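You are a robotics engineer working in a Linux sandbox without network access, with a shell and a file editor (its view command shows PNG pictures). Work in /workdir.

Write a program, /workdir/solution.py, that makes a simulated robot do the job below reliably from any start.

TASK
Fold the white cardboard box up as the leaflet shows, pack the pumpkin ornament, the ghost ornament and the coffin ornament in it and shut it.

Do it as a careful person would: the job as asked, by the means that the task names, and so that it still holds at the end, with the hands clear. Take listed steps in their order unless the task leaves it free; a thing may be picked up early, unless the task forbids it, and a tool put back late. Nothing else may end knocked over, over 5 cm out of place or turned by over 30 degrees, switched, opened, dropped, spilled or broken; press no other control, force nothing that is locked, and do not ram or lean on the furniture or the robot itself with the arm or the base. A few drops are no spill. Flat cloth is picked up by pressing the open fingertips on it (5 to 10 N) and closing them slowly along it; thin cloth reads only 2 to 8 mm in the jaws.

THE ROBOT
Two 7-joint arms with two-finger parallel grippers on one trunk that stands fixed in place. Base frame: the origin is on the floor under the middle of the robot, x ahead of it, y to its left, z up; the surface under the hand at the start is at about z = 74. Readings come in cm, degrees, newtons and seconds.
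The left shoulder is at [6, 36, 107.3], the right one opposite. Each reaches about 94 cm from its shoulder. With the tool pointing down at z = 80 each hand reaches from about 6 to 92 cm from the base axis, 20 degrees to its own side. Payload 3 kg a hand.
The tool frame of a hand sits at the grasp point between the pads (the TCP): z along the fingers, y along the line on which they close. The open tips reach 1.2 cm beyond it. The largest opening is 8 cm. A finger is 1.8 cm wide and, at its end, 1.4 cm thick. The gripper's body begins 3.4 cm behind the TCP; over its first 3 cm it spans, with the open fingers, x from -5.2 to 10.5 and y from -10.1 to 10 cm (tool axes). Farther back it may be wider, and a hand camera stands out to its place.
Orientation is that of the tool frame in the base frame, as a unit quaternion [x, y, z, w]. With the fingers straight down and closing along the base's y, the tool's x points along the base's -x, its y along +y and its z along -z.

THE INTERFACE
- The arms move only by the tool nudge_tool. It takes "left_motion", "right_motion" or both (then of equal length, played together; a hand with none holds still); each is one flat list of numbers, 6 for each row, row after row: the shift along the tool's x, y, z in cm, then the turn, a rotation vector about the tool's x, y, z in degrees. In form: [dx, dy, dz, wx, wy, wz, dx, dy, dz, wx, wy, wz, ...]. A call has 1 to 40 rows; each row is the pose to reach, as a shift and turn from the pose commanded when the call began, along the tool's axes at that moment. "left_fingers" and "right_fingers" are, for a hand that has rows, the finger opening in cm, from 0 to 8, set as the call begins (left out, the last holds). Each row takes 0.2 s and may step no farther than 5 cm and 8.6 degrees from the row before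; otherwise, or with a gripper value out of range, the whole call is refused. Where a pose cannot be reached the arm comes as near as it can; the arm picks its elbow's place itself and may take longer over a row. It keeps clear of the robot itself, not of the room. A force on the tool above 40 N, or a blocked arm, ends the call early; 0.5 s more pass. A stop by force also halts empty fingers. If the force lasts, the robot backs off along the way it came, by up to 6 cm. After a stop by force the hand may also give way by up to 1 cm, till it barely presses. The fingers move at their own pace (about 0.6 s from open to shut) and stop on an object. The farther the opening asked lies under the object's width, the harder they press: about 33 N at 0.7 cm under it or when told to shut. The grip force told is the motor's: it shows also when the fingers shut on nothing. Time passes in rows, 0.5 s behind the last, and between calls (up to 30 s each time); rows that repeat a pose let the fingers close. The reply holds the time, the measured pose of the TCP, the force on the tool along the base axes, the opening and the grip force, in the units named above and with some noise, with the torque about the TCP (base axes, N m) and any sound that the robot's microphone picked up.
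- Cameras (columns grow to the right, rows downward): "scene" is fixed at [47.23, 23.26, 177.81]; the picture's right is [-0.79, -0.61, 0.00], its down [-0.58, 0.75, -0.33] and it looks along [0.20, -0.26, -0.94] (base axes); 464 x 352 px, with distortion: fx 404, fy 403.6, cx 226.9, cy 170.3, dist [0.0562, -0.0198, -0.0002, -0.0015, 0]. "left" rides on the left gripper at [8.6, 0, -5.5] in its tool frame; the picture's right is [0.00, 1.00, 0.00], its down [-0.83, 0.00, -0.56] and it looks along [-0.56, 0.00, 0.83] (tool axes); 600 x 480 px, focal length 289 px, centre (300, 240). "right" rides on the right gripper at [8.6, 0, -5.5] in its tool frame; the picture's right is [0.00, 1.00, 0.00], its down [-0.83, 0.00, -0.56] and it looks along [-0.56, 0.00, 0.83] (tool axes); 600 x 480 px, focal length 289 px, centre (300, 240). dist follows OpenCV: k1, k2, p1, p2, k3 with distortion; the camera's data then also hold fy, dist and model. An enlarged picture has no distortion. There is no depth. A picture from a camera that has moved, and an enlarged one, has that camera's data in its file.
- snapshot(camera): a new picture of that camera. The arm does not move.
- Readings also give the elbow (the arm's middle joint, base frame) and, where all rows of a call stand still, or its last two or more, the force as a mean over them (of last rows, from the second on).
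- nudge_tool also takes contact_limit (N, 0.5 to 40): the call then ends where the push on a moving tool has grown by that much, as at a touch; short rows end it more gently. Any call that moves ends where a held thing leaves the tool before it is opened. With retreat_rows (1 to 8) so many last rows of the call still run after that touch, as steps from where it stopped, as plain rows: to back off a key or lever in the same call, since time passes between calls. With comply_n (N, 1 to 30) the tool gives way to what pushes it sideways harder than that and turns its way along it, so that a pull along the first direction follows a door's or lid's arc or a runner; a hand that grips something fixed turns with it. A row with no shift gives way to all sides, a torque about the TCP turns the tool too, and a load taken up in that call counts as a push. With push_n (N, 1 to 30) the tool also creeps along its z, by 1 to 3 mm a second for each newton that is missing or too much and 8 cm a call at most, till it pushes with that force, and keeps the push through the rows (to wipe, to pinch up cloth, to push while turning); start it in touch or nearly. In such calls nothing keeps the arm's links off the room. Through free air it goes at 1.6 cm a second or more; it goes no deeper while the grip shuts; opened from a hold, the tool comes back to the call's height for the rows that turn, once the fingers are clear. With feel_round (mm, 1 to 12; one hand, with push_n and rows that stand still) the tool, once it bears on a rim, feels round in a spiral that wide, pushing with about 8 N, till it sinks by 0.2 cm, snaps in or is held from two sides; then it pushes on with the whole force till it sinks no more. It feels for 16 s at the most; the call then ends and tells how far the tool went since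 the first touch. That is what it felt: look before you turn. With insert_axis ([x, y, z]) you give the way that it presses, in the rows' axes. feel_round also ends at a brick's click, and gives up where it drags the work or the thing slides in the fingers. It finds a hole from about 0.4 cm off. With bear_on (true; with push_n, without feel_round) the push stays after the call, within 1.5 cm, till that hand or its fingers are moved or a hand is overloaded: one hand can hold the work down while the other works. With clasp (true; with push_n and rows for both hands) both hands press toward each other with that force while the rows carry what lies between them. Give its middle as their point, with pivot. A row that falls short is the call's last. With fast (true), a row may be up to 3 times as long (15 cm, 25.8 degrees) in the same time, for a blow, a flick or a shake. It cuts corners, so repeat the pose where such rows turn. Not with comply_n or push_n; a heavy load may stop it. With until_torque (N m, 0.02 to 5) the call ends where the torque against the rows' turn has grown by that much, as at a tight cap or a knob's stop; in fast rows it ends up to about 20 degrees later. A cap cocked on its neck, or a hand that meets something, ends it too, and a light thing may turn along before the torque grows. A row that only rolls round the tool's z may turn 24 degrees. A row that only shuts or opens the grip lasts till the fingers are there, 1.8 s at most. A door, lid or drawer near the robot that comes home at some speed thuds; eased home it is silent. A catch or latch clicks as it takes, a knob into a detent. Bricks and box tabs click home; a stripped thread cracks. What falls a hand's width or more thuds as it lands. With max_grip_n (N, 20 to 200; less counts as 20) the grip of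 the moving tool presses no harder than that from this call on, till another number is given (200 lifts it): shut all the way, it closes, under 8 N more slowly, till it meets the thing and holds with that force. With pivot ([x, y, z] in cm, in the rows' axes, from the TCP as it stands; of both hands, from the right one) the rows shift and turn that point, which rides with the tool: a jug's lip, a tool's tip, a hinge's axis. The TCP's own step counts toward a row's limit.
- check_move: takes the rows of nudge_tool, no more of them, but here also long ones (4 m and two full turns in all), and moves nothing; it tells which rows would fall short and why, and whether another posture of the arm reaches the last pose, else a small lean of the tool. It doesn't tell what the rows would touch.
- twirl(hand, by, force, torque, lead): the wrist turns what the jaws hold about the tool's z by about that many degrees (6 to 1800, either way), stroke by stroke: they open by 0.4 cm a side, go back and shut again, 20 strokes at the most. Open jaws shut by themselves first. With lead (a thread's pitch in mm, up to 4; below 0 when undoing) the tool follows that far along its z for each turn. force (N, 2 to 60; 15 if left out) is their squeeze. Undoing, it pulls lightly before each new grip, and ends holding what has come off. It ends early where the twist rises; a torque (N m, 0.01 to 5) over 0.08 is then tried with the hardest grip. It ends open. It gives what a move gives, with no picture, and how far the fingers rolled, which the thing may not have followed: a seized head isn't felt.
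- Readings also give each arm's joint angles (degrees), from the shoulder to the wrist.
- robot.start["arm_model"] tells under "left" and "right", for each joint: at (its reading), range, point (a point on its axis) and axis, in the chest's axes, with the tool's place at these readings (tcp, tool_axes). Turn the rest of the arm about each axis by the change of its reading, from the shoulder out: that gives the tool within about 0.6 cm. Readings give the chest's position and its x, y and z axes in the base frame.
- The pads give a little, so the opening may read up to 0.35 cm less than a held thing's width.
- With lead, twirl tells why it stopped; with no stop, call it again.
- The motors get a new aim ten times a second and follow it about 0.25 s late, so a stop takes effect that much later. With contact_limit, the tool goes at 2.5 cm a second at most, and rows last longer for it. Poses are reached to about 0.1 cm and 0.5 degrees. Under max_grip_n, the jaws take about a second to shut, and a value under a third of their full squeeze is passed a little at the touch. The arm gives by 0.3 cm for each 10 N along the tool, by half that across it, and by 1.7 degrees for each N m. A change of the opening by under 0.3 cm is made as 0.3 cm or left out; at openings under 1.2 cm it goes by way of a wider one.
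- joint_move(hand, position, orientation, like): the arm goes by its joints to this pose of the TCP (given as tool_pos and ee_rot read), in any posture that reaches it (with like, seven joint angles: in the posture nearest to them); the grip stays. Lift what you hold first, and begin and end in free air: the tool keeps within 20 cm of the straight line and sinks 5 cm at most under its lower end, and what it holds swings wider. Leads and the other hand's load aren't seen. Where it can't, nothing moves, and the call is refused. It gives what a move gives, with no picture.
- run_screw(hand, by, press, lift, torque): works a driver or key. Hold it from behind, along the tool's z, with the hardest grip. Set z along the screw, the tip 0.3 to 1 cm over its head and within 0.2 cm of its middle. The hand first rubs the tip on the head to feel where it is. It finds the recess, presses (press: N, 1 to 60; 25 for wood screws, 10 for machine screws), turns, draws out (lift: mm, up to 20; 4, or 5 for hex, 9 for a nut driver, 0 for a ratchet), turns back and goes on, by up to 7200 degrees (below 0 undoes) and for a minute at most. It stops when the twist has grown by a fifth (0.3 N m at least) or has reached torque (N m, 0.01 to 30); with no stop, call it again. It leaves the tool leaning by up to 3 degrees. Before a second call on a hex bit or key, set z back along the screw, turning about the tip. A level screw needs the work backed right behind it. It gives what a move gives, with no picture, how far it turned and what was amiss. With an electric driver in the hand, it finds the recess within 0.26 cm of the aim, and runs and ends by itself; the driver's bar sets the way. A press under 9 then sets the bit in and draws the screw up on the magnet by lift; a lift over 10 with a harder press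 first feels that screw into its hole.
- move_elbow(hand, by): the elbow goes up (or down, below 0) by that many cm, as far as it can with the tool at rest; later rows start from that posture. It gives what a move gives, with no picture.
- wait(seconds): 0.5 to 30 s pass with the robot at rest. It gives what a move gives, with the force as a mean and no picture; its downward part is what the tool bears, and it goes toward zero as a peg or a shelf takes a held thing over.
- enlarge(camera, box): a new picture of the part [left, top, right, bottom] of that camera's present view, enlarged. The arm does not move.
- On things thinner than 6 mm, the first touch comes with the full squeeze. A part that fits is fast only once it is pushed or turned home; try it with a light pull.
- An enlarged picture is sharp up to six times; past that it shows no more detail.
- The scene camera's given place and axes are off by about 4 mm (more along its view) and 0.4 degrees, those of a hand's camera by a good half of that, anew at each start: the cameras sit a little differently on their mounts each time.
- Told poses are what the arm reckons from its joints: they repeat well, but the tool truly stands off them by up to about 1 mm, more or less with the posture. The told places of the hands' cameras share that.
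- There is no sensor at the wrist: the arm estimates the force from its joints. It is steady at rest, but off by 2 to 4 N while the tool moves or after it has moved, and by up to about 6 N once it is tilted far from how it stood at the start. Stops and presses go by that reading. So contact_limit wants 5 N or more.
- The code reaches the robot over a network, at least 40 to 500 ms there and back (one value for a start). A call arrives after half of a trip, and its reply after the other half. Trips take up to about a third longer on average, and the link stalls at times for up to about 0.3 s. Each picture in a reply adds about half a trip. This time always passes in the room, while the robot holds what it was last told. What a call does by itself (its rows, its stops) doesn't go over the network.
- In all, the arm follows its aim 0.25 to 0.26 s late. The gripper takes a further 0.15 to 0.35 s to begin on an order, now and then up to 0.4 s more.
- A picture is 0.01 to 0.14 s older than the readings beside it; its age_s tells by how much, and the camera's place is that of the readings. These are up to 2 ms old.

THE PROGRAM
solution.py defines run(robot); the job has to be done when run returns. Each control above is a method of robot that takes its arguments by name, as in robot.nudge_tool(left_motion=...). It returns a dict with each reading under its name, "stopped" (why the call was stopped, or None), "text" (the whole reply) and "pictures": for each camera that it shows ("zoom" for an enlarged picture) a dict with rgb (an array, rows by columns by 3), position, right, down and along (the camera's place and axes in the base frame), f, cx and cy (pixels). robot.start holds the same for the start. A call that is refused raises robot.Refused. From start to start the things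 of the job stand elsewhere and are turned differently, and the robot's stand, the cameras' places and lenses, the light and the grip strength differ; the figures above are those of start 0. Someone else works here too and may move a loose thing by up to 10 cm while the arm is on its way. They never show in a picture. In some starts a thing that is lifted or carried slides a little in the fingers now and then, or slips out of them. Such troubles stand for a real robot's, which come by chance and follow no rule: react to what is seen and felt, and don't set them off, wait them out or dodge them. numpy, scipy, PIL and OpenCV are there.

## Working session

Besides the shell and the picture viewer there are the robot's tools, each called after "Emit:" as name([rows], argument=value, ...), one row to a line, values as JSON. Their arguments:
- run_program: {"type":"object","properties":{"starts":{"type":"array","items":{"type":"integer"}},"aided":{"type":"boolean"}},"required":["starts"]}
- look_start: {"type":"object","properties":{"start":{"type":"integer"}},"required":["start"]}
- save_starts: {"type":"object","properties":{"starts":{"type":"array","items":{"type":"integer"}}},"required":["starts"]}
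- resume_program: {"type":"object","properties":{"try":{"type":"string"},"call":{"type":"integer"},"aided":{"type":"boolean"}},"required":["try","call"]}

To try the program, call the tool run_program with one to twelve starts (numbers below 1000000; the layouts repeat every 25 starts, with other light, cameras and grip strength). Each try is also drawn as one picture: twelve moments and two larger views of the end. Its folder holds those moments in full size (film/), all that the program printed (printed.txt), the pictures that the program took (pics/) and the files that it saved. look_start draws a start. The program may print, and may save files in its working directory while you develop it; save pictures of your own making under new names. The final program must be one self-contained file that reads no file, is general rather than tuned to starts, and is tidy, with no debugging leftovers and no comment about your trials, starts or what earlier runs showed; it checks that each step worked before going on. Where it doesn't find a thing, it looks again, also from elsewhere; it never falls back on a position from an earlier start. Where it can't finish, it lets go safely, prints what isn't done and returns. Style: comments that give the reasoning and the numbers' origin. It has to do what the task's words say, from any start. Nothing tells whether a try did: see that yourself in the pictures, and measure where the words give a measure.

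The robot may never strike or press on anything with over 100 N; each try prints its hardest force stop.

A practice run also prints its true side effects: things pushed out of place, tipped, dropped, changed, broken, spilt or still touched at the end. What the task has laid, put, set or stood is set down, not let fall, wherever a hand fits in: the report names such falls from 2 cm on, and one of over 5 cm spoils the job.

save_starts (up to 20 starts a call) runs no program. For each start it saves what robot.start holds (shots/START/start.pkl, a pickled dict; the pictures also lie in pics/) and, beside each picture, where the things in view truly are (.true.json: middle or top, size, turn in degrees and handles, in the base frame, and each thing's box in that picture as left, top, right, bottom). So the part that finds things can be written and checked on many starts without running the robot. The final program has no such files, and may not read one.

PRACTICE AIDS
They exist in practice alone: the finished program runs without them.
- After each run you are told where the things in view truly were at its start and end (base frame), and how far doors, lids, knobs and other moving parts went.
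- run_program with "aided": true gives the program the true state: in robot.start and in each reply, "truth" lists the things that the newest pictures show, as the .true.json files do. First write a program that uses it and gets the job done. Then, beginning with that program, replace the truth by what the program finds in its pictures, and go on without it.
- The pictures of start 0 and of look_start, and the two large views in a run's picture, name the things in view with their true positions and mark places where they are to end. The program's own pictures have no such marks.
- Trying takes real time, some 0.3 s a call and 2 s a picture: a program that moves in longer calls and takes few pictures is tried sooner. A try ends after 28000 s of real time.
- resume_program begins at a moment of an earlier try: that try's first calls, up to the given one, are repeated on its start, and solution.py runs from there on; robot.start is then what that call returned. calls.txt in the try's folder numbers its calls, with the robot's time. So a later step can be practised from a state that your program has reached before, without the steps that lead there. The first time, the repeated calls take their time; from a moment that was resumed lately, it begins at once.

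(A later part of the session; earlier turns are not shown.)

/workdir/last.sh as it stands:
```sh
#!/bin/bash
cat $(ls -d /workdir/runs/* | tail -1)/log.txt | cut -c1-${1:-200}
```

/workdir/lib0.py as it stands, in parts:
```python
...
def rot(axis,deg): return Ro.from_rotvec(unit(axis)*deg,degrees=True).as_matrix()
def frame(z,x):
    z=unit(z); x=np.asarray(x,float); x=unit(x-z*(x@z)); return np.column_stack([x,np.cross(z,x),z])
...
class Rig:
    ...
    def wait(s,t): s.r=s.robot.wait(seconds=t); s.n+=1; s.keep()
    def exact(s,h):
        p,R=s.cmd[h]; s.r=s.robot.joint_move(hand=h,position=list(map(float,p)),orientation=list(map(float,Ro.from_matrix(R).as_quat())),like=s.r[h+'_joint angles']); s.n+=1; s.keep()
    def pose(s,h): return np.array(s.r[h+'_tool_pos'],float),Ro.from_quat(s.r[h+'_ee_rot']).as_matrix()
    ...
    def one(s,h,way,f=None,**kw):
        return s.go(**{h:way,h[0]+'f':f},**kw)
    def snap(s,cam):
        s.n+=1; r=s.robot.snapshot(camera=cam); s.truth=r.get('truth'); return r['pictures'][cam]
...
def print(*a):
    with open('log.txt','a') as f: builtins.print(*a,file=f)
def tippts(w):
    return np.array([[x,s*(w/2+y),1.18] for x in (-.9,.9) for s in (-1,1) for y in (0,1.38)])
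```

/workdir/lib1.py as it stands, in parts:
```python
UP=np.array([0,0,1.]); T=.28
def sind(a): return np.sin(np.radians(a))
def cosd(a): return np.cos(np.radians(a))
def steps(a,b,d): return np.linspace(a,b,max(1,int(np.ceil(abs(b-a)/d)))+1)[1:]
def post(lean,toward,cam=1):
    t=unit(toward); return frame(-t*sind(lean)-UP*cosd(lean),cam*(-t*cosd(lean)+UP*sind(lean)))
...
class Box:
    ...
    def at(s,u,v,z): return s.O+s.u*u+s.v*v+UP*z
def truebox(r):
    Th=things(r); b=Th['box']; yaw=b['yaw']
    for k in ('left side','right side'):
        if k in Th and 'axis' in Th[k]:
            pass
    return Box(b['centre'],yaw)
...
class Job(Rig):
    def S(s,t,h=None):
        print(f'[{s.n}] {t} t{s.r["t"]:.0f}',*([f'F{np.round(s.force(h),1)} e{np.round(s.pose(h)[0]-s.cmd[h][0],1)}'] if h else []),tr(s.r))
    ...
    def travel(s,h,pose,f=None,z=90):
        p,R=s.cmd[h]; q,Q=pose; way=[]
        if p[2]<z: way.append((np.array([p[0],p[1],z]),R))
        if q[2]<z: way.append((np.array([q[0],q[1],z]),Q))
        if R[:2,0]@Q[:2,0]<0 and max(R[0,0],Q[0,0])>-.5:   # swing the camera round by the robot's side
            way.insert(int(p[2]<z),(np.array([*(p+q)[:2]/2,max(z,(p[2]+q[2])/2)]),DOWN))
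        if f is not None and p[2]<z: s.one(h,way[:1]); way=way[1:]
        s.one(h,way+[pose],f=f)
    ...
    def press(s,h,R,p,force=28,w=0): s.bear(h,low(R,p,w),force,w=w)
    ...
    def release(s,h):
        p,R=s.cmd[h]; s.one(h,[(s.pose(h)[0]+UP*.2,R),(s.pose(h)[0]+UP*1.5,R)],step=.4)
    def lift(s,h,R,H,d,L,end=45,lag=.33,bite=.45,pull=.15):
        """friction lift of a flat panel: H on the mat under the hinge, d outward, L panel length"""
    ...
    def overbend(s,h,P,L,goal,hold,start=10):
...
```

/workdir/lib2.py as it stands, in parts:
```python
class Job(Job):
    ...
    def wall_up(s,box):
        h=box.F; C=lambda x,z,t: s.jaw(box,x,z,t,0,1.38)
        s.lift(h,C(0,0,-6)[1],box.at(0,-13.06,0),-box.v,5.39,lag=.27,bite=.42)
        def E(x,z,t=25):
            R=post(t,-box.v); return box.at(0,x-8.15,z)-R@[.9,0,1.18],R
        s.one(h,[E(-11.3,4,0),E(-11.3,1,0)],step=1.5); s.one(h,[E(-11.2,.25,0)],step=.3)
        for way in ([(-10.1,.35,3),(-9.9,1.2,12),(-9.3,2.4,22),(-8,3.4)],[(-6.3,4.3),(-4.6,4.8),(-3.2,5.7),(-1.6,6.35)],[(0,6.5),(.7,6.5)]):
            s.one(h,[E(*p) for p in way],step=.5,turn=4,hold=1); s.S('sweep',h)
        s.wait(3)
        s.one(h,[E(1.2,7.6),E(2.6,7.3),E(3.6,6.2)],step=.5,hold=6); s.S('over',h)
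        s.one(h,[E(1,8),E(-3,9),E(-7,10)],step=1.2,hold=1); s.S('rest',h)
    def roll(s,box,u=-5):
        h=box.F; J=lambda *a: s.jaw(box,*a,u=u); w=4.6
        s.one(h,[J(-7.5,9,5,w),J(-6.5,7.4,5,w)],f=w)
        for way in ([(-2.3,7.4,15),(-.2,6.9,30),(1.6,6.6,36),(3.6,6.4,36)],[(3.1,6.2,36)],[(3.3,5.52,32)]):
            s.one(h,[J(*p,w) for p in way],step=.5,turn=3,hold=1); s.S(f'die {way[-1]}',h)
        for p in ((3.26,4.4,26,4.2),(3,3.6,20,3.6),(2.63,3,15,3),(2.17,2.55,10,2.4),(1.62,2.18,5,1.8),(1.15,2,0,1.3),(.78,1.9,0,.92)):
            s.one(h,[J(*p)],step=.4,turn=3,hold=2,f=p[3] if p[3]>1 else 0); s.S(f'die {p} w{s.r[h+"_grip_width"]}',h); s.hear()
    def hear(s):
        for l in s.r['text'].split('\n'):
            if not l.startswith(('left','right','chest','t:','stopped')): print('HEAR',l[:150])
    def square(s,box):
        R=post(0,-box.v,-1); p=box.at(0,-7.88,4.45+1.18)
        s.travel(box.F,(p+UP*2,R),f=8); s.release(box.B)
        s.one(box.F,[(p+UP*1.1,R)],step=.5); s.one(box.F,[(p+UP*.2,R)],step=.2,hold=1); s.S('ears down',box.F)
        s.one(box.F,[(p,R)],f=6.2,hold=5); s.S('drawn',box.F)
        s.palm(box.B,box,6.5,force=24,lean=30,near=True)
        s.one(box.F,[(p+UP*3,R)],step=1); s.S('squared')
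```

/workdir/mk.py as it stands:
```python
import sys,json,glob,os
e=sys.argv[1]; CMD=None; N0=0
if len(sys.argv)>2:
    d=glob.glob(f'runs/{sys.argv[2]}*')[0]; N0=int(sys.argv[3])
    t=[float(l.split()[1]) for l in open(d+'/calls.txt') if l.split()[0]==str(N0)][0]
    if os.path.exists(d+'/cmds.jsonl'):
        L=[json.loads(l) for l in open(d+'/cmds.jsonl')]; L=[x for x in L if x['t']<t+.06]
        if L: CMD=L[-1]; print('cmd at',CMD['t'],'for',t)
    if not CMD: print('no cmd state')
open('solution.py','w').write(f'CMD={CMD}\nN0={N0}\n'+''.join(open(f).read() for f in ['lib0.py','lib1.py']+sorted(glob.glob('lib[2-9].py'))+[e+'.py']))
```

```bash
cd /workdir
python3 - <<'E'
s=open('/workdir/lib2.py').read()
a=s.index("        for p in ((3.26"); b=s.index("    def hear")
s=s[:a]+'''        for p in ((3.26,4.4,26,4.2),(3,3.6,20,3.6),(2.63,3,15,3),(2.8,1.3,3,3),(1.9,1.25,0,2.1)):
            s.do(h,J(*p),f=p[3],step=.35,turn=3,hold=2)
        s.S('rolled',h); s.do(box.B,(s.pose(box.B)[0]+UP*1.5,s.cmd[box.B][1]),step=.4)
        s.do(h,J(1.7,1.25,0,2.1),f=0,step=.2,hold=6); s.S(f'shut w{s.r[h+"_grip_width"]}',h)
        s.do(h,s.cmd[h],f=0,hold=2,max_grip_n=20)
        s.do(h,J(1.7,-.3,0,2.1),step=.15,hold=2); s.S('pressed',h)
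        s.do(h,s.cmd[h],f=1.6,hold=5,max_grip_n=200); s.S('opened',h)
        s.do(h,J(1.7,2.5,0,2.1),step=.5); s.S('seated',h)
    def do(s,h,pose,**kw):
        s.strict=False
        for i in range(3):
            ok=s.one(h,[pose],**kw); s.hear()
            if ok or 'held thing' not in (s.r['stopped'] or ''): break
        s.strict=True
        if not ok: raise SystemError('stop')
    def station(s,box,h,R=None,f=None):
        p,Q=s.cmd[h]; q=box.at(0,(-22 if h==box.F else max(24,(p-box.O)@box.v)),20)
        s.one(h,[(np.array([p[0],p[1],max(p[2],86)]),Q),(q,Q)])
        if R is not None: s.travel(h,(q,R),f=f)
'''+s[b:]
s=s.replace("if not l.startswith(('left','right','chest','t:','stopped')): print('HEAR',l[:150])","if l.startswith('heard'): print(l[:100])")
s=s.replace("        s.travel(box.F,(p+UP*2,R),f=8)","        s.station(box,box.F,R); s.travel(box.F,(p+UP*2,R),f=8)")
s=s.replace("        s.lift(h,C(0,0,-6)[1]","        s.station(box,h,C(0,0,-6)[1]); s.lift(h,C(0,0,-6)[1]")
open('/workdir/lib2.py','w').write(s)
E
cat > lib3.py <<'E'
def touch(R,H,d,a,r):
    """closed fingertip against the outer face of a panel at angle a; its nearest corner at radius r"""
    t=d*cosd(a)+UP*sind(a); n=d*sind(a)-UP*cosd(a); pts=tippts(0)@R.T; k=pts@n
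    w=np.exp(-(k-k.min())/.12); c=w@pts/w.sum(); c=c+n*(k.min()-c@n)
    return H+t*r+n*.14-c,R
class Job(Job):
    def shift(s,box,dv):
        h=box.F; s.do(h,s.cmd[h],f=0,hold=4); p,R=s.cmd[h]
        s.one(h,[(p+UP*.2,R),(p+UP*.2+box.v*dv,R),(p+box.v*dv,R)],step=1); s.do(h,s.cmd[h],f=3,hold=3); s.S('shifted')
    def flap(s,box,goal=163):
        h=box.B; R=frame(box.v*sind(6)-UP*cosd(6),-box.u); s.station(box,h,R)
        s.lift(h,R,box.at(-3.5,28.28,0),box.v,4.1)
        def E(x,z,t):
            R=post(t,box.v); return box.at(-3.5,28.28+x,z)-R@[.9,0,1.18],R
        s.one(h,[(s.cmd[h][0]+box.v*2+UP*2,R),E(7,4,0),E(5,1,0)],step=1.5); s.one(h,[E(4.8,.25,0)],step=.3)
        s.one(h,[E(3.9,.35,3),E(3.4,1.3,15),E(2.3,2.3,30)],step=.4,turn=4); s.S('flap',h)
        R=post(42,box.v); Q=lambda a: touch(R,box.at(-3.5,28.28,.14),box.v,a,3.1)
        s.one(h,[Q(a) for a in steps(50,goal,5)],turn=4,hold=2); s.S('bent',h); s.wait(5)
        s.one(h,[Q(a) for a in steps(goal,80,9)]+[(Q(80)[0]+UP*4,R)],hold=1); s.S('rest',h)
    def wing(s,box,sg,goal=158):
        R=post(22,box.v); P=s.lift(box.B,R,box.at(sg*7.29,23,0),box.u*sg,4.02)
        s.overbend(box.B,P,4.02,goal,5)
    def raise_lid(s,box):
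        h=box.F; R=frame(-UP,-box.u); p=box.at(0,-7.83,3.9)
        s.station(box,h,R); s.travel(h,(p+UP*4,R),f=4); s.one(h,[(p,R)],step=1); s.do(h,(p,R),f=0,hold=4)
        h=box.B; R=post(28,box.v); p=box.at(-7.29,22.5,2.9); H=box.at(0,8.15,.14); ax=np.cross(box.v,UP)
        s.travel(h,(p+UP*4,R),f=3); s.one(h,[(p,R)],step=1); s.do(h,(p,R),f=0,hold=4); s.S('pinched',h)
        s.one(h,[(H+rot(ax,a)@(p-H),rot(ax,a)@R) for a in steps(0,52,4)],hold=8); s.S('raised',h)
        s.one(h,[(H+rot(ax,a)@(p-H),rot(ax,a)@R) for a in steps(52,24,6)],hold=1); s.do(h,s.cmd[h],f=3,hold=3)
        s.one(h,[(s.cmd[h][0]+UP*5,s.cmd[h][1])]); s.S('let go',h)
    def lidpose(s,box,phi,r=13):
        bw=np.interp(phi,[24,45,70,100,130,145],[24,33,46,63,83,90])
        return touch(post(35,box.v),box.at(0,8.15+4.91*cosd(bw),.14+4.91*sind(bw)),box.v,phi,r)
    def shut(s,box):
        h=box.B; Q=lambda a,r=13: s.lidpose(box,a,r); p,R=Q(24,13.4)
        s.travel(h,(p+box.v*6-UP*1,R),f=0,z=92); s.one(h,[(p+box.v*2-UP*.6,R)],step=1.5)
        s.one(h,[Q(a) for a in steps(24,105,3)],hold=1); s.S('lid 105',h)
        s.do(box.F,s.cmd[box.F],f=3,hold=3); p,R=s.cmd[box.F]; s.one(box.F,[(p+UP*3.5,R),(p+UP*4-box.v*16,R)]); s.S('F off')
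        for a0,a1 in ((105,130),(130,150),(150,165),(165,174),(174,180),(180,182)):
            s.one(h,[Q(a) for a in steps(a0,a1,2)],hold=1); s.S(f'lid {a1}',h); s.hear()
E
cat > e19.py <<'E'
def run(robot):
    g=Job(robot); box=truebox(g.r); g.S('start')
    g.square(box); box=truebox(g.r); g.wall_up(box); g.roll(box)
    g.station(box,box.B,post(20,box.v)); g.exact(box.B)
    g.shift(box,-7); box=truebox(g.r); g.station(box,box.F,post(38,-box.v)); g.exact(box.F); g.snap('right'); g.S('end')
    g.press(box.F,post(38,-box.v),box.at(0,17.5,T)); box=truebox(g.r)
    g.flap(box); g.wing(box,1); g.wing(box,-1)
    g.release(box.F)
E
python3 mk.py e19 026 80
```

```text
cmd at 219.3 for 219.5
```

Emit:
resume_program(try="026_start0", call=80, aided=true)

```text
start 0: the program crashed; ended at 431 s after 86 calls; force stops 0; side effects: order box lid is still touched; picture: runs/038_start0/film.png
truly, at the start (base frame, cm): white cardboard box middle [75.0, 21.7, 74.1], turned 157.0 degrees; pumpkin ornament middle [61.0, -20.6, 75.8], turned -94.0 degrees; white cardboard box inside top [74.9, 21.5, 74.3], turned 157.0 degrees; ghost ornament middle [69.5, -21.1, 75.8], turned -94.0 degrees; coffin ornament middle [78.3, -21.7, 75.8], turned -94.0 degrees; white cardboard box right back ear middle [61.5, 16.0, 74.1], turned to 0.0 degrees (shut 90.0, open 0.0); white cardboard box right side middle [65.7, 25.7, 74.1], turned to -0.0 degrees (shut 90.0, open 0.0); white cardboard box right lid wing middle [58.3, 6.0, 74.1], turned to 0.0 degrees (shut 90.0, open 0.0); white cardboard box lid flap middle [63.0, -6.2, 74.1], turned to 0.0 degrees (shut 90.0, open 0.0); ornament board middle [69.5, -21.1, 74.4], turned -94.0 degrees; white cardboard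 box right front ear middle [70.0, 35.6, 74.1], turned to -0.0 degrees (shut 90.0, open 0.0); white cardboard box back wall middle [70.8, 11.9, 74.1], turned to -0.0 degrees (shut 90.0, open 0.0); white cardboard box lid middle [66.8, 2.7, 74.1], turned to 0.0 degrees (shut 90.0, open 0.0); white cardboard box front wall middle [79.2, 31.4, 74.1], turned to -0.0 degrees (shut 90.0, open 0.0); pumpkin lid middle [78.6, -36.5, 77.7], turned -90.0 degrees; white cardboard box wall top middle [80.3, 34.0, 74.1], turned to -0.0 degrees (shut 90.0, open 0.0)
truly, at the end (base frame, cm): white cardboard box middle [62.2, 28.4, 74.2], turned 180.0 degrees; white cardboard box inside top [62.2, 28.2, 74.3], turned 180.0 degrees; white cardboard box lid middle [62.1, 7.7, 74.1], turned to 0.0 degrees (shut 90.0, open 0.0); white cardboard box left lid wing middle [69.4, 7.3, 76.0], turned to 87.6 degrees (shut 90.0, open 0.0); white cardboard box right lid wing middle [53.0, 7.4, 74.2], turned to 0.1 degrees (shut 90.0, open 0.0); white cardboard box lid flap middle [62.1, 0.2, 76.1], turned to 94.9 degrees (shut 90.0, open 0.0); white cardboard box right side middle [54.5, 28.4, 76.6], turned to 88.8 degrees (shut 90.0, open 0.0); white cardboard box left side middle [69.9, 28.3, 76.6], turned to 88.8 degrees (shut 90.0, open 0.0); white cardboard box inner wall middle [62.3, 35.9, 76.7], turned to 97.5 degrees (shut 90.0, open 0.0); white cardboard box wall top middle [62.3, 36.3, 79.1], turned to 81.6 degrees (shut 90.0, open 0.0); white cardboard box front wall middle [62.3, 36.6, 76.6], turned to 89.5 degrees (shut 90.0, open 0.0); white cardboard box right front ear middle [57.5, 36.3, 76.7], turned to 89.6 degrees (shut 90.0, open 0.0); white cardboard box left front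 ear middle [67.1, 36.2, 76.7], turned to 89.6 degrees (shut 90.0, open 0.0); ornament board middle [69.5, -21.1, 74.4], turned -94.0 degrees; box leaflet middle [105.7, 10.9, 87.3], turned -87.0 degrees; towel middle [98.9, -21.4, 76.1], its own corners [[98.4, -17.0, 74.1], [91.2, -12.8, 77.5], [86.6, -20.7, 74.1], [105.6, -31.9, 74.1]], 27% lying open
truly, parts that move: white cardboard box right back ear turns from 90 (shut) to 0 (open) degrees: 0 at the start, 0 to 91.4 on the way, 90.9 at the end; white cardboard box right side turns from 90 (shut) to 0 (open) degrees: -0 at the start, -0 to 92 on the way, 88.8 at the end; white cardboard box right lid wing turns from 90 (shut) to 0 (open) degrees: 0 at the start, 0 to 0.1 on the way, 0.1 at the end; white cardboard box lid flap turns from 90 (shut) to 0 (open) degrees: 0 at the start, 0 to 161.6 on the way, 94.9 at the end; white cardboard box right front ear turns from 90 (shut) to 0 (open) degrees: -0 at the start, -0 to 91.4 on the way, 89.6 at the end; white cardboard box back wall turns from 90 (shut) to 0 (open) degrees: -0 at the start, -0.1 to -0 on the way, -0 at the end; white cardboard box lid turns from 90 (shut) to 0 (open) degrees: 0 at the start, 0 to 0.1 on the way, 0 at the end; white cardboard box front wall turns from 90 (shut) to 0 (open) degrees: -0 at the start, -0 to 90.6 on the way, 89.5 at the end
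Traceback (most recent call last):
  File "solution.py", line 319, in run
    g.flap(box); g.wing(box,1); g.wing(box,-1)
                                ~~~~~~^^^^^^^^
  File "solution.py", line 293, in wing
    R=post(22,box.v); P=s.lift(box.B,R,box.at(sg*7.29,23,0),box.u*sg,4.02)
                        ~~~~~~^^^^^^^^^^^^^^^^^^^^^^^^^^^^^^^^^^^^^^^^^^^^
  File "solution.py", line 167, in lift
    s.travel(h,P(L+1,1.),f=0)
    ~~~~~~~~^^^^^^^^^^^^^^^^^
  File "solution.py", line 147, in travel
    s.one(h,way+[pose],f=f)
    ~~~~~^^^^^^^^^^^^^^^^^^
  File "solution.py", line 67, in one
    return s.go(**{h:way,h[0]+'f':f},**kw)
           ~~~~^^^^^^^^^^^^^^^^^^^^^^^^^^^
  File "solution.py", line 60, in go
    if s.strict: s.show(); raise SystemError('short')
                           ^^^^^^^^^^^^^^^^^^^^^^^^^^
SystemError: short
```

```bash
cd /workdir && ./last.sh 200 | tail -n +15
```

```text
[112] die (3.1, 6.2, 36) t298 F[ 1.  -0.7  2. ] e[ 0.  -0.2  0.1] FW=87 top=67
[113] die (3.3, 5.52, 32) t300 F[ 0.6 -2.4  4.2] e[-0.  -0.1  0.1] top=77 IW=10
STOP stopped in row 4 (left hand): the held thing left the tool; 
[119] rolled t309 F[-0.2 -4.5  3.3] e[ 0.1 -0.  -0.1] box[62.2,21.8,74.1]y-180t0 rfe=90 RS=90 LS=90 FW=89 top=96 IW=64
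[121] shut w0.93 t312 F[ 1.2 -1.5  3.5] e[ 0.1  0.1 -0. ] box[62.2,21.4,74.2]y-180t0 RS=89 LS=89 FW=90 top=75 IW=105
heard: click, click
[123] pressed t317 F[-5.4 -1.  26.1] e[0.2 0.1 1. ] top=81 IW=100
[124] opened t319 F[-0.9 -1.7 -0.1] e[0.2 0.1 1. ] box[62.3,21.4,74.2]y-180t0 IW=98
[125] seated t321 F[ 0.8 -1.3  1. ] e[ 0.1  0.  -0.2] box[62.2,21.4,74.2]y-180t0 top=82
[131] shifted t337 box[62.1,28.3,74.2]y-180t0
[135] end t344 
[141] bear d1.37 F26 off[-0.03  0.02 -0.01] t356 F[ 0.6 -4.6 26.4] e[ 0.3 -0.1  1.4] 
[146] pushed z74.03 bite0.45 lag0.31 t368 F[-1.5 -4.3  0.6] e[ 0.  -0.3  0.1] 
[147] lifted t372 F[-2.7 -9.3  4.2] e[ 0.  -0.4  0.1] box[62.1,28.4,74.2]y-180t0 flap=43
[148] off t374 F[1.2 0.4 0.5] e[0. 0. 0.] flap=17
[151] flap t382 F[-0.8 -3.8 -0.7] e[ 0.  -0.   0.1] flap=48
[152] bent t388 F[-0.7 -1.   2.1] e[ 0.  -0.   0.1] flap=161
[154] rest t397 F[-1.7 -1.2 -0.4] e[ 0. -0.  0.] flap=95
[158] pushed z74.03 bite0.45 lag0.38 t405 F[7.7 1.3 0.4] e[ 0.4 -0.   0.3] box[62.2,28.4,74.2]y-180t0 lw=3
[159] lifted t408 F[ 6.6 -0.2  0.7] e[ 0.3 -0.1  0.2] box[62.2,28.4,74.2]y180t0 lw=44
[160] off t410 F[-0.4 -0.3  1.1] e[-0.1 -0.   0. ] lw=18
[162] bent t419 F[-0.4  0.7  4.4] e[-0.   0.1  0.4] lw=149
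[163] held t425 F[-0.6  0.6  3.7] e[-0.   0.1  0.4] lw=150
[164] rest t428 F[-1.5  0.3  0.6] e[-0.   0.   0.1] lw=88
SHORT ['right hand out of reach, approached as far as the arm can: row 2 (row 2: the arm would meet the other arm; short by 1.6 cm and 0.0 degrees)']
[166]  t=430.6 | l p[62.01 10.9  75.75] e[ 0.29 -0.09  1.36] 0.6d F[-2.4 -2.3 27.4] w0.0 | r p[67.32  5.76 89.98] e[18.91  0.07 13.55] 0.2d F[-0.3 -0.1 -0.3] w0.0
```

```bash
cd /workdir && ls && cat lib0.py lib1.py
```

```text
check.py
e1.py
e10.py
e11.py
e12.py
e13.py
e14.py
e15.py
e16.py
e17.py
e18.py
e19.py
e2.py
e3.py
e4.py
e5.py
e6.py
e7.py
e8.py
e9.py
geo.py
last.sh
lib0.py
lib1.py
lib2.py
lib3.py
log.txt
mk.py
mont.py
o1.py
o2.py
o3.py
ortho.py
pics
runs
shots
solution.py
start0
v
import numpy as np, json, pickle, time
from scipy.spatial.transform import Rotation as Ro
np.set_printoptions(precision=2,suppress=True,linewidth=160)
def unit(v):
    v=np.asarray(v,float); return v/np.linalg.norm(v)
def rot(axis,deg): return Ro.from_rotvec(unit(axis)*deg,degrees=True).as_matrix()
def frame(z,x):
    z=unit(z); x=np.asarray(x,float); x=unit(x-z*(x@z)); return np.column_stack([x,np.cross(z,x),z])
DOWN=frame([0,0,-1],[-1,0,0])
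HANDS=('left','right')
class Rig:
    strict=True
    def __init__(s,robot):
        s.robot=robot; s.r=robot.start; s.cmd={}; s.n=N0
        for h in HANDS: s.cmd[h]=(np.array(CMD[h][0]),np.array(CMD[h][1])) if CMD else s.pose(h)
    def keep(s):
        with open('cmds.jsonl','a') as f: f.write(json.dumps({'t':s.r['t'],**{h:[s.cmd[h][0].tolist(),s.cmd[h][1].tolist()] for h in HANDS}})+'\n')
    def wait(s,t): s.r=s.robot.wait(seconds=t); s.n+=1; s.keep()
    def exact(s,h):
        p,R=s.cmd[h]; s.r=s.robot.joint_move(hand=h,position=list(map(float,p)),orientation=list(map(float,Ro.from_matrix(R).as_quat())),like=s.r[h+'_joint angles']); s.n+=1; s.keep()
    def pose(s,h): return np.array(s.r[h+'_tool_pos'],float),Ro.from_quat(s.r[h+'_ee_rot']).as_matrix()
    def force(s,h): return np.array(s.r[h+'_force'])
    def dense(s,start,way,step,turn):
        out=[];p0,R0=start
        for p,R in way:
            p=np.asarray(p,float); rv=Ro.from_matrix(R0.T@R).as_rotvec(degrees=True)
            n=max(1,int(np.ceil(max(np.linalg.norm(p-p0)/step,np.linalg.norm(rv)/turn)-1e-6)))
            for i in range(1,n+1): out.append((p0+(p-p0)*i/n,R0@Ro.from_rotvec(rv*i/n,degrees=True).as_matrix()))
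            p0,R0=p,R
        return out
    def go(s,left=None,right=None,step=3.5,turn=8,lf=None,rf=None,hold=0,**kw):
        ways={h:w for h,w in zip(HANDS,(left,right)) if w is not None}
        fing={'left':lf,'right':rf}
        for h in HANDS:
            if fing[h] is not None and h not in ways: ways[h]=[s.cmd[h]]
        rows={h:s.dense(s.cmd[h],w,step,turn) for h,w in ways.items()}
        n=max(map(len,rows.values()))+hold
        for h in rows: rows[h]+=[rows[h][-1]]*(n-len(rows[h]))
        for a in range(0,n,40):
            args=dict(kw)
            for h in rows:
                p0,R0=s.cmd[h]; flat=[]
                for p,R in rows[h][a:a+40]:
                    flat+=list(R0.T@(p-p0))+list(Ro.from_matrix(R0.T@R).as_rotvec(degrees=True))
                args[h+'_motion']=[round(float(v),4) for v in flat]
                if fing[h] is not None and a==0: args[h+'_fingers']=fing[h]
            s.r=s.robot.nudge_tool(**args); s.n+=1
            if s.r['stopped']:
                print('STOP',s.r['stopped'][:60])
                if s.strict: s.show(); raise SystemError('stop')
                for h in HANDS: s.cmd[h]=s.pose(h)
                s.keep(); return False
            for h in rows: s.cmd[h]=rows[h][a:a+40][-1]
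            s.keep()
            short=[l for l in s.r['text'].split('\n') if 'out of reach' in l]
            if short:
                print('SHORT',short)
                if s.strict: s.show(); raise SystemError('short')
                for h in rows:
                    if any(l.startswith(h) for l in short): s.cmd[h]=s.pose(h)
                return False
        return True
    def sync(s,h): s.cmd[h]=s.pose(h)
    def one(s,h,way,f=None,**kw):
        return s.go(**{h:way,h[0]+'f':f},**kw)
    def snap(s,cam):
        s.n+=1; r=s.robot.snapshot(camera=cam); s.truth=r.get('truth'); return r['pictures'][cam]
    def zoom(s,cam,box):
        s.n+=1; r=s.robot.enlarge(camera=cam,box=[int(v) for v in box]); s.truth=r.get('truth'); return r['pictures']['zoom']
    def show(s,tag=''):
        t=f'[{s.n}] {tag} t={s.r["t"]}'
        for h in HANDS:
            p,R=s.pose(h); c,C=s.cmd[h]
            t+=f' | {h[0]} p{p} e{p-c} {np.degrees(Ro.from_matrix(R.T@C).magnitude()):.1f}d F{s.force(h)} w{s.r[h+"_grip_width"]}'
        print(t)
def project(pic,P):
    d=np.asarray(P,float)-pic['position']; z=d@pic['along']; x=d@pic['right']/z; y=d@pic['down']/z
    if 'dist' in pic and pic['dist'] is not None:
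        k1,k2,p1,p2,k3=pic['dist']; r2=x*x+y*y; g=1+k1*r2+k2*r2**2+k3*r2**3
        x,y=x*g+2*p1*x*y+p2*(r2+2*x*x),y*g+p1*(r2+2*y*y)+2*p2*x*y
    return np.stack([pic['cx']+pic['f']*x,pic['cy']+pic.get('fy',pic['f'])*y],-1)
def loadpic(f):
    from PIL import Image
    d=json.load(open(f[:-4]+'.json'))
    for k in ('position','right','down','along'): d[k]=np.array(d[k])
    d['rgb']=np.array(Image.open(f).convert('RGB')); return d
SH={'right back ear':'rbe','left back ear':'lbe','right front ear':'rfe','left front ear':'lfe','right side':'RS','left side':'LS','right lid wing':'rw','left lid wing':'lw','lid flap':'flap','back wall':'BW','front wall':'FW','lid':'lid','wall top':'top','inner wall':'IW'}
def things(r):
    t=r.get('truth') or []
    if isinstance(t,dict): t=t.get('things',[])
    return {x['name'].replace('white cardboard box ','').replace('white cardboard box','box'):x for x in t}
LAST={}
def tr(r):
    T=things(r); b=T.get('box'); out=[]
    if b and LAST.get('box')!=(b['centre'],b['yaw'],b['tilt']):
        LAST['box']=(b['centre'],b['yaw'],b['tilt']); out.append(f"box{b['centre']}y{b['yaw']:.0f}t{b['tilt']}".replace(' ',''))
    for k,v in SH.items():
        if k in T and abs(T[k]['now']-LAST.get(k,0))>.9: LAST[k]=T[k]['now']; out.append(f"{v}={T[k]['now']:.0f}")
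    return ' '.join(out)
def boxframe(r):
    T=things(r); b=T['box']; a=np.radians(b['yaw'])
    return np.array([b['centre'][0],b['centre'][1],74.0]),rot([0,0,1],b['yaw'])
import builtins
def print(*a):
    with open('log.txt','a') as f: builtins.print(*a,file=f)
def tippts(w):
    return np.array([[x,s*(w/2+y),1.18] for x in (-.9,.9) for s in (-1,1) for y in (0,1.38)])
UP=np.array([0,0,1.]); T=.28
def sind(a): return np.sin(np.radians(a))
def cosd(a): return np.cos(np.radians(a))
def steps(a,b,d): return np.linspace(a,b,max(1,int(np.ceil(abs(b-a)/d)))+1)[1:]
def post(lean,toward,cam=1):
    t=unit(toward); return frame(-t*sind(lean)-UP*cosd(lean),cam*(-t*cosd(lean)+UP*sind(lean)))
def low(R,p,w=0):
    """tool pose whose lowest fingertip edge is centred on p"""
    pts=tippts(w)@R.T; k=pts[:,2]<pts[:,2].min()+.02
    return np.asarray(p,float)-pts[k].mean(0),R
class Box:
    """u across the box (away from the robot), v toward the lid"""
    def __init__(s,O,yaw):
        s.O=np.array([O[0],O[1],74.]); s.yaw=yaw; s.v=np.array([-sind(yaw),cosd(yaw),0]); s.u=np.cross(s.v,UP)
        s.m=1 if s.u[0]>0 else -1; s.u=s.u*s.m
        s.F,s.B=('right','left') if s.m>0 else ('left','right')
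    def at(s,u,v,z): return s.O+s.u*u+s.v*v+UP*z
def truebox(r):
    Th=things(r); b=Th['box']; yaw=b['yaw']
    for k in ('left side','right side'):
        if k in Th and 'axis' in Th[k]:
            pass
    return Box(b['centre'],yaw)
SKEW=.015
PARK={'left':(np.array([45,45,104.]),DOWN),'right':(np.array([45,-30,104.]),DOWN)}
class Job(Rig):
    def S(s,t,h=None):
        print(f'[{s.n}] {t} t{s.r["t"]:.0f}',*([f'F{np.round(s.force(h),1)} e{np.round(s.pose(h)[0]-s.cmd[h][0],1)}'] if h else []),tr(s.r))
    def resync(s,h):
        s.one(h,[s.cmd[h]],hold=1); s.cmd[h]=(s.pose(h)[0],s.cmd[h][1])
    def travel(s,h,pose,f=None,z=90):
        p,R=s.cmd[h]; q,Q=pose; way=[]
        if p[2]<z: way.append((np.array([p[0],p[1],z]),R))
        if q[2]<z: way.append((np.array([q[0],q[1],z]),Q))
        if R[:2,0]@Q[:2,0]<0 and max(R[0,0],Q[0,0])>-.5:   # swing the camera round by the robot's side
            way.insert(int(p[2]<z),(np.array([*(p+q)[:2]/2,max(z,(p[2]+q[2])/2)]),DOWN))
        if f is not None and p[2]<z: s.one(h,way[:1]); way=way[1:]
        s.one(h,way+[pose],f=f)
    def bear(s,h,pose,force,gap=1.2,w=0,near=False):
        p,R=pose; out=unit((p-[6,36 if h=='left' else -36,0])*[1,1,0])
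        if not near: s.travel(h,(p+UP*gap,R),f=w)
        s.one(h,[(p+UP*.4,R)],step=.4,hold=2); F0=s.force(h)[2]
        d=.25; F=0
        for i in range(5):
            s.one(h,[(p-UP*d-out*SKEW*min(force,F+(d-d0)*28 if i else 5),R)],step=.2,hold=3); F=s.force(h)[2]-F0; d0=d
            if F>force-3: break
            d+=min(.7,(force-F)/33)
        s.S(f'bear d{d:.2f} F{F:.0f} off{np.round(s.pose(h)[0]-p,2)}',h)
    def press(s,h,R,p,force=28,w=0): s.bear(h,low(R,p,w),force,w=w)
    def palm(s,h,box,v,force=20,lean=25,near=False):
        R=post(lean,box.v*np.sign(v),-1); s.bear(h,(box.at(0,v,5.04)-R@[2.0,0,-3.4],R),force,gap=1.5,near=near)
    def release(s,h):
        p,R=s.cmd[h]; s.one(h,[(s.pose(h)[0]+UP*.2,R),(s.pose(h)[0]+UP*1.5,R)],step=.4)
    def lift(s,h,R,H,d,L,end=45,lag=.33,bite=.45,pull=.15):
        """friction lift of a flat panel: H on the mat under the hinge, d outward, L panel length"""
        H=np.array(H,float); pts=tippts(0)@R.T; b=(pts@-d).max()-low(R,np.zeros(3))[0]@d
        P=lambda x,z: low(R,H+d*(x+b)+UP*z)
        s.travel(h,P(L+1,1.),f=0)
        s.one(h,[P(L+1,-.2)],step=.25,hold=1)
        H[2]+=s.pose(h)[0][2]-P(0,0)[0][2]
        for i in range(3):
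            s.one(h,[P(L+.6,0)][i:]+[P(L-bite,0)],step=.22,hold=1)
            got=(s.pose(h)[0]-s.cmd[h][0])@d
            if got>lag-.05: break
            bite+=min(.45,(lag-got)*1.6)
        s.S(f'pushed z{H[2]:.2f} bite{bite:.2f} lag{got:.2f}',h)
        r=lambda a:L-bite-pull*min(1,a/(15 if L<6 else end))
        s.one(h,[P(r(a)*cosd(a),(L-.3)*sind(a)) for a in steps(0,end,14/L)],hold=1); s.S('lifted',h)
        s.one(h,[P(L+2,L*sind(end))],step=.6); s.S('off',h)
        return P
    def overbend(s,h,P,L,goal,hold,start=10):
        r=L-1.1
        def Q(a):
            if a<=90: return P(L*cosd(a)+.14*sind(a),max(.3,L*sind(a)-.95))
            return P(r*cosd(a)+.14*sind(a),.14+r*sind(a)-.14*cosd(a))
        s.one(h,[P(L+1,max(.3,L*sind(start)-.95)),Q(start)],step=1)
        s.one(h,[Q(a) for a in steps(start,goal,5)],hold=2); s.S('bent',h)
        s.wait(hold); s.S('held',h)
        s.one(h,[Q(a) for a in steps(goal,70,9)]+[P(L*cosd(70)+.5,r+3)],hold=1); s.S('rest',h)
    def ear(s,h,box,su,sv,goal=158,hold=3,log=0):
        R=post(30,box.v*sv); pts=tippts(0)@R.T+low(R,np.zeros(3))[0]; mid=pts.mean(0)*[1,1,0]
        def Q(a,z=2.6):
            t=box.v*sv*cosd(a)-box.u*su*sind(a); n=box.u*su*cosd(a)+box.v*sv*sind(a)
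            return low(R,box.at(su*7.95,sv*7.88,z)+t*4.2+n*(.14+((pts-mid)@-n).max())-mid)
        s.travel(h,Q(-15,7),f=0,z=84); s.one(h,[Q(-15)],step=1.5)
        cuts=[-15,15,30,60,90,120,goal] if log else [-15,goal]
        for a0,a1 in zip(cuts,cuts[1:]):
            s.one(h,[Q(a) for a in steps(a0,a1,8)],hold=1); s.S(f'ear {a1}',h)
        s.wait(hold)
        s.one(h,[Q(a) for a in steps(goal,70,14)]+[Q(70,7)],hold=1); s.S('ear rest',h)
    def side(s,box,sg):
        R=post(30,-box.v)
        P=s.lift(box.F,R,box.at(sg*7.65,6.5,0),box.u*sg,4.9)
        s.overbend(box.F,P,4.9,151,7)
    def carry(s,h,box,sg,goal):
        R=post(0,-box.v); p=box.at(sg*7.65,5,3.7)
        s.travel(h,(p+UP*3.5,R),f=4); s.one(h,[(p,R)],step=1)
        s.one(h,[(p,R)],f=0,hold=4); s.S('pinched',h); print(s.r[h+'_grip_width'],s.r[h+'_grasp_force'])
        Q=rot(UP,goal.yaw-box.yaw); q=goal.O+Q@(p-box.O)
        s.one(h,[(p+UP*.3,R),(q+UP*.3,Q@R),(q,Q@R)],step=1.2,turn=4,hold=1); s.S('carried',h)
        s.one(h,[s.cmd[h]],f=4,hold=3); s.one(h,[(q+UP*5,Q@R)]); s.S('let go',h)
```

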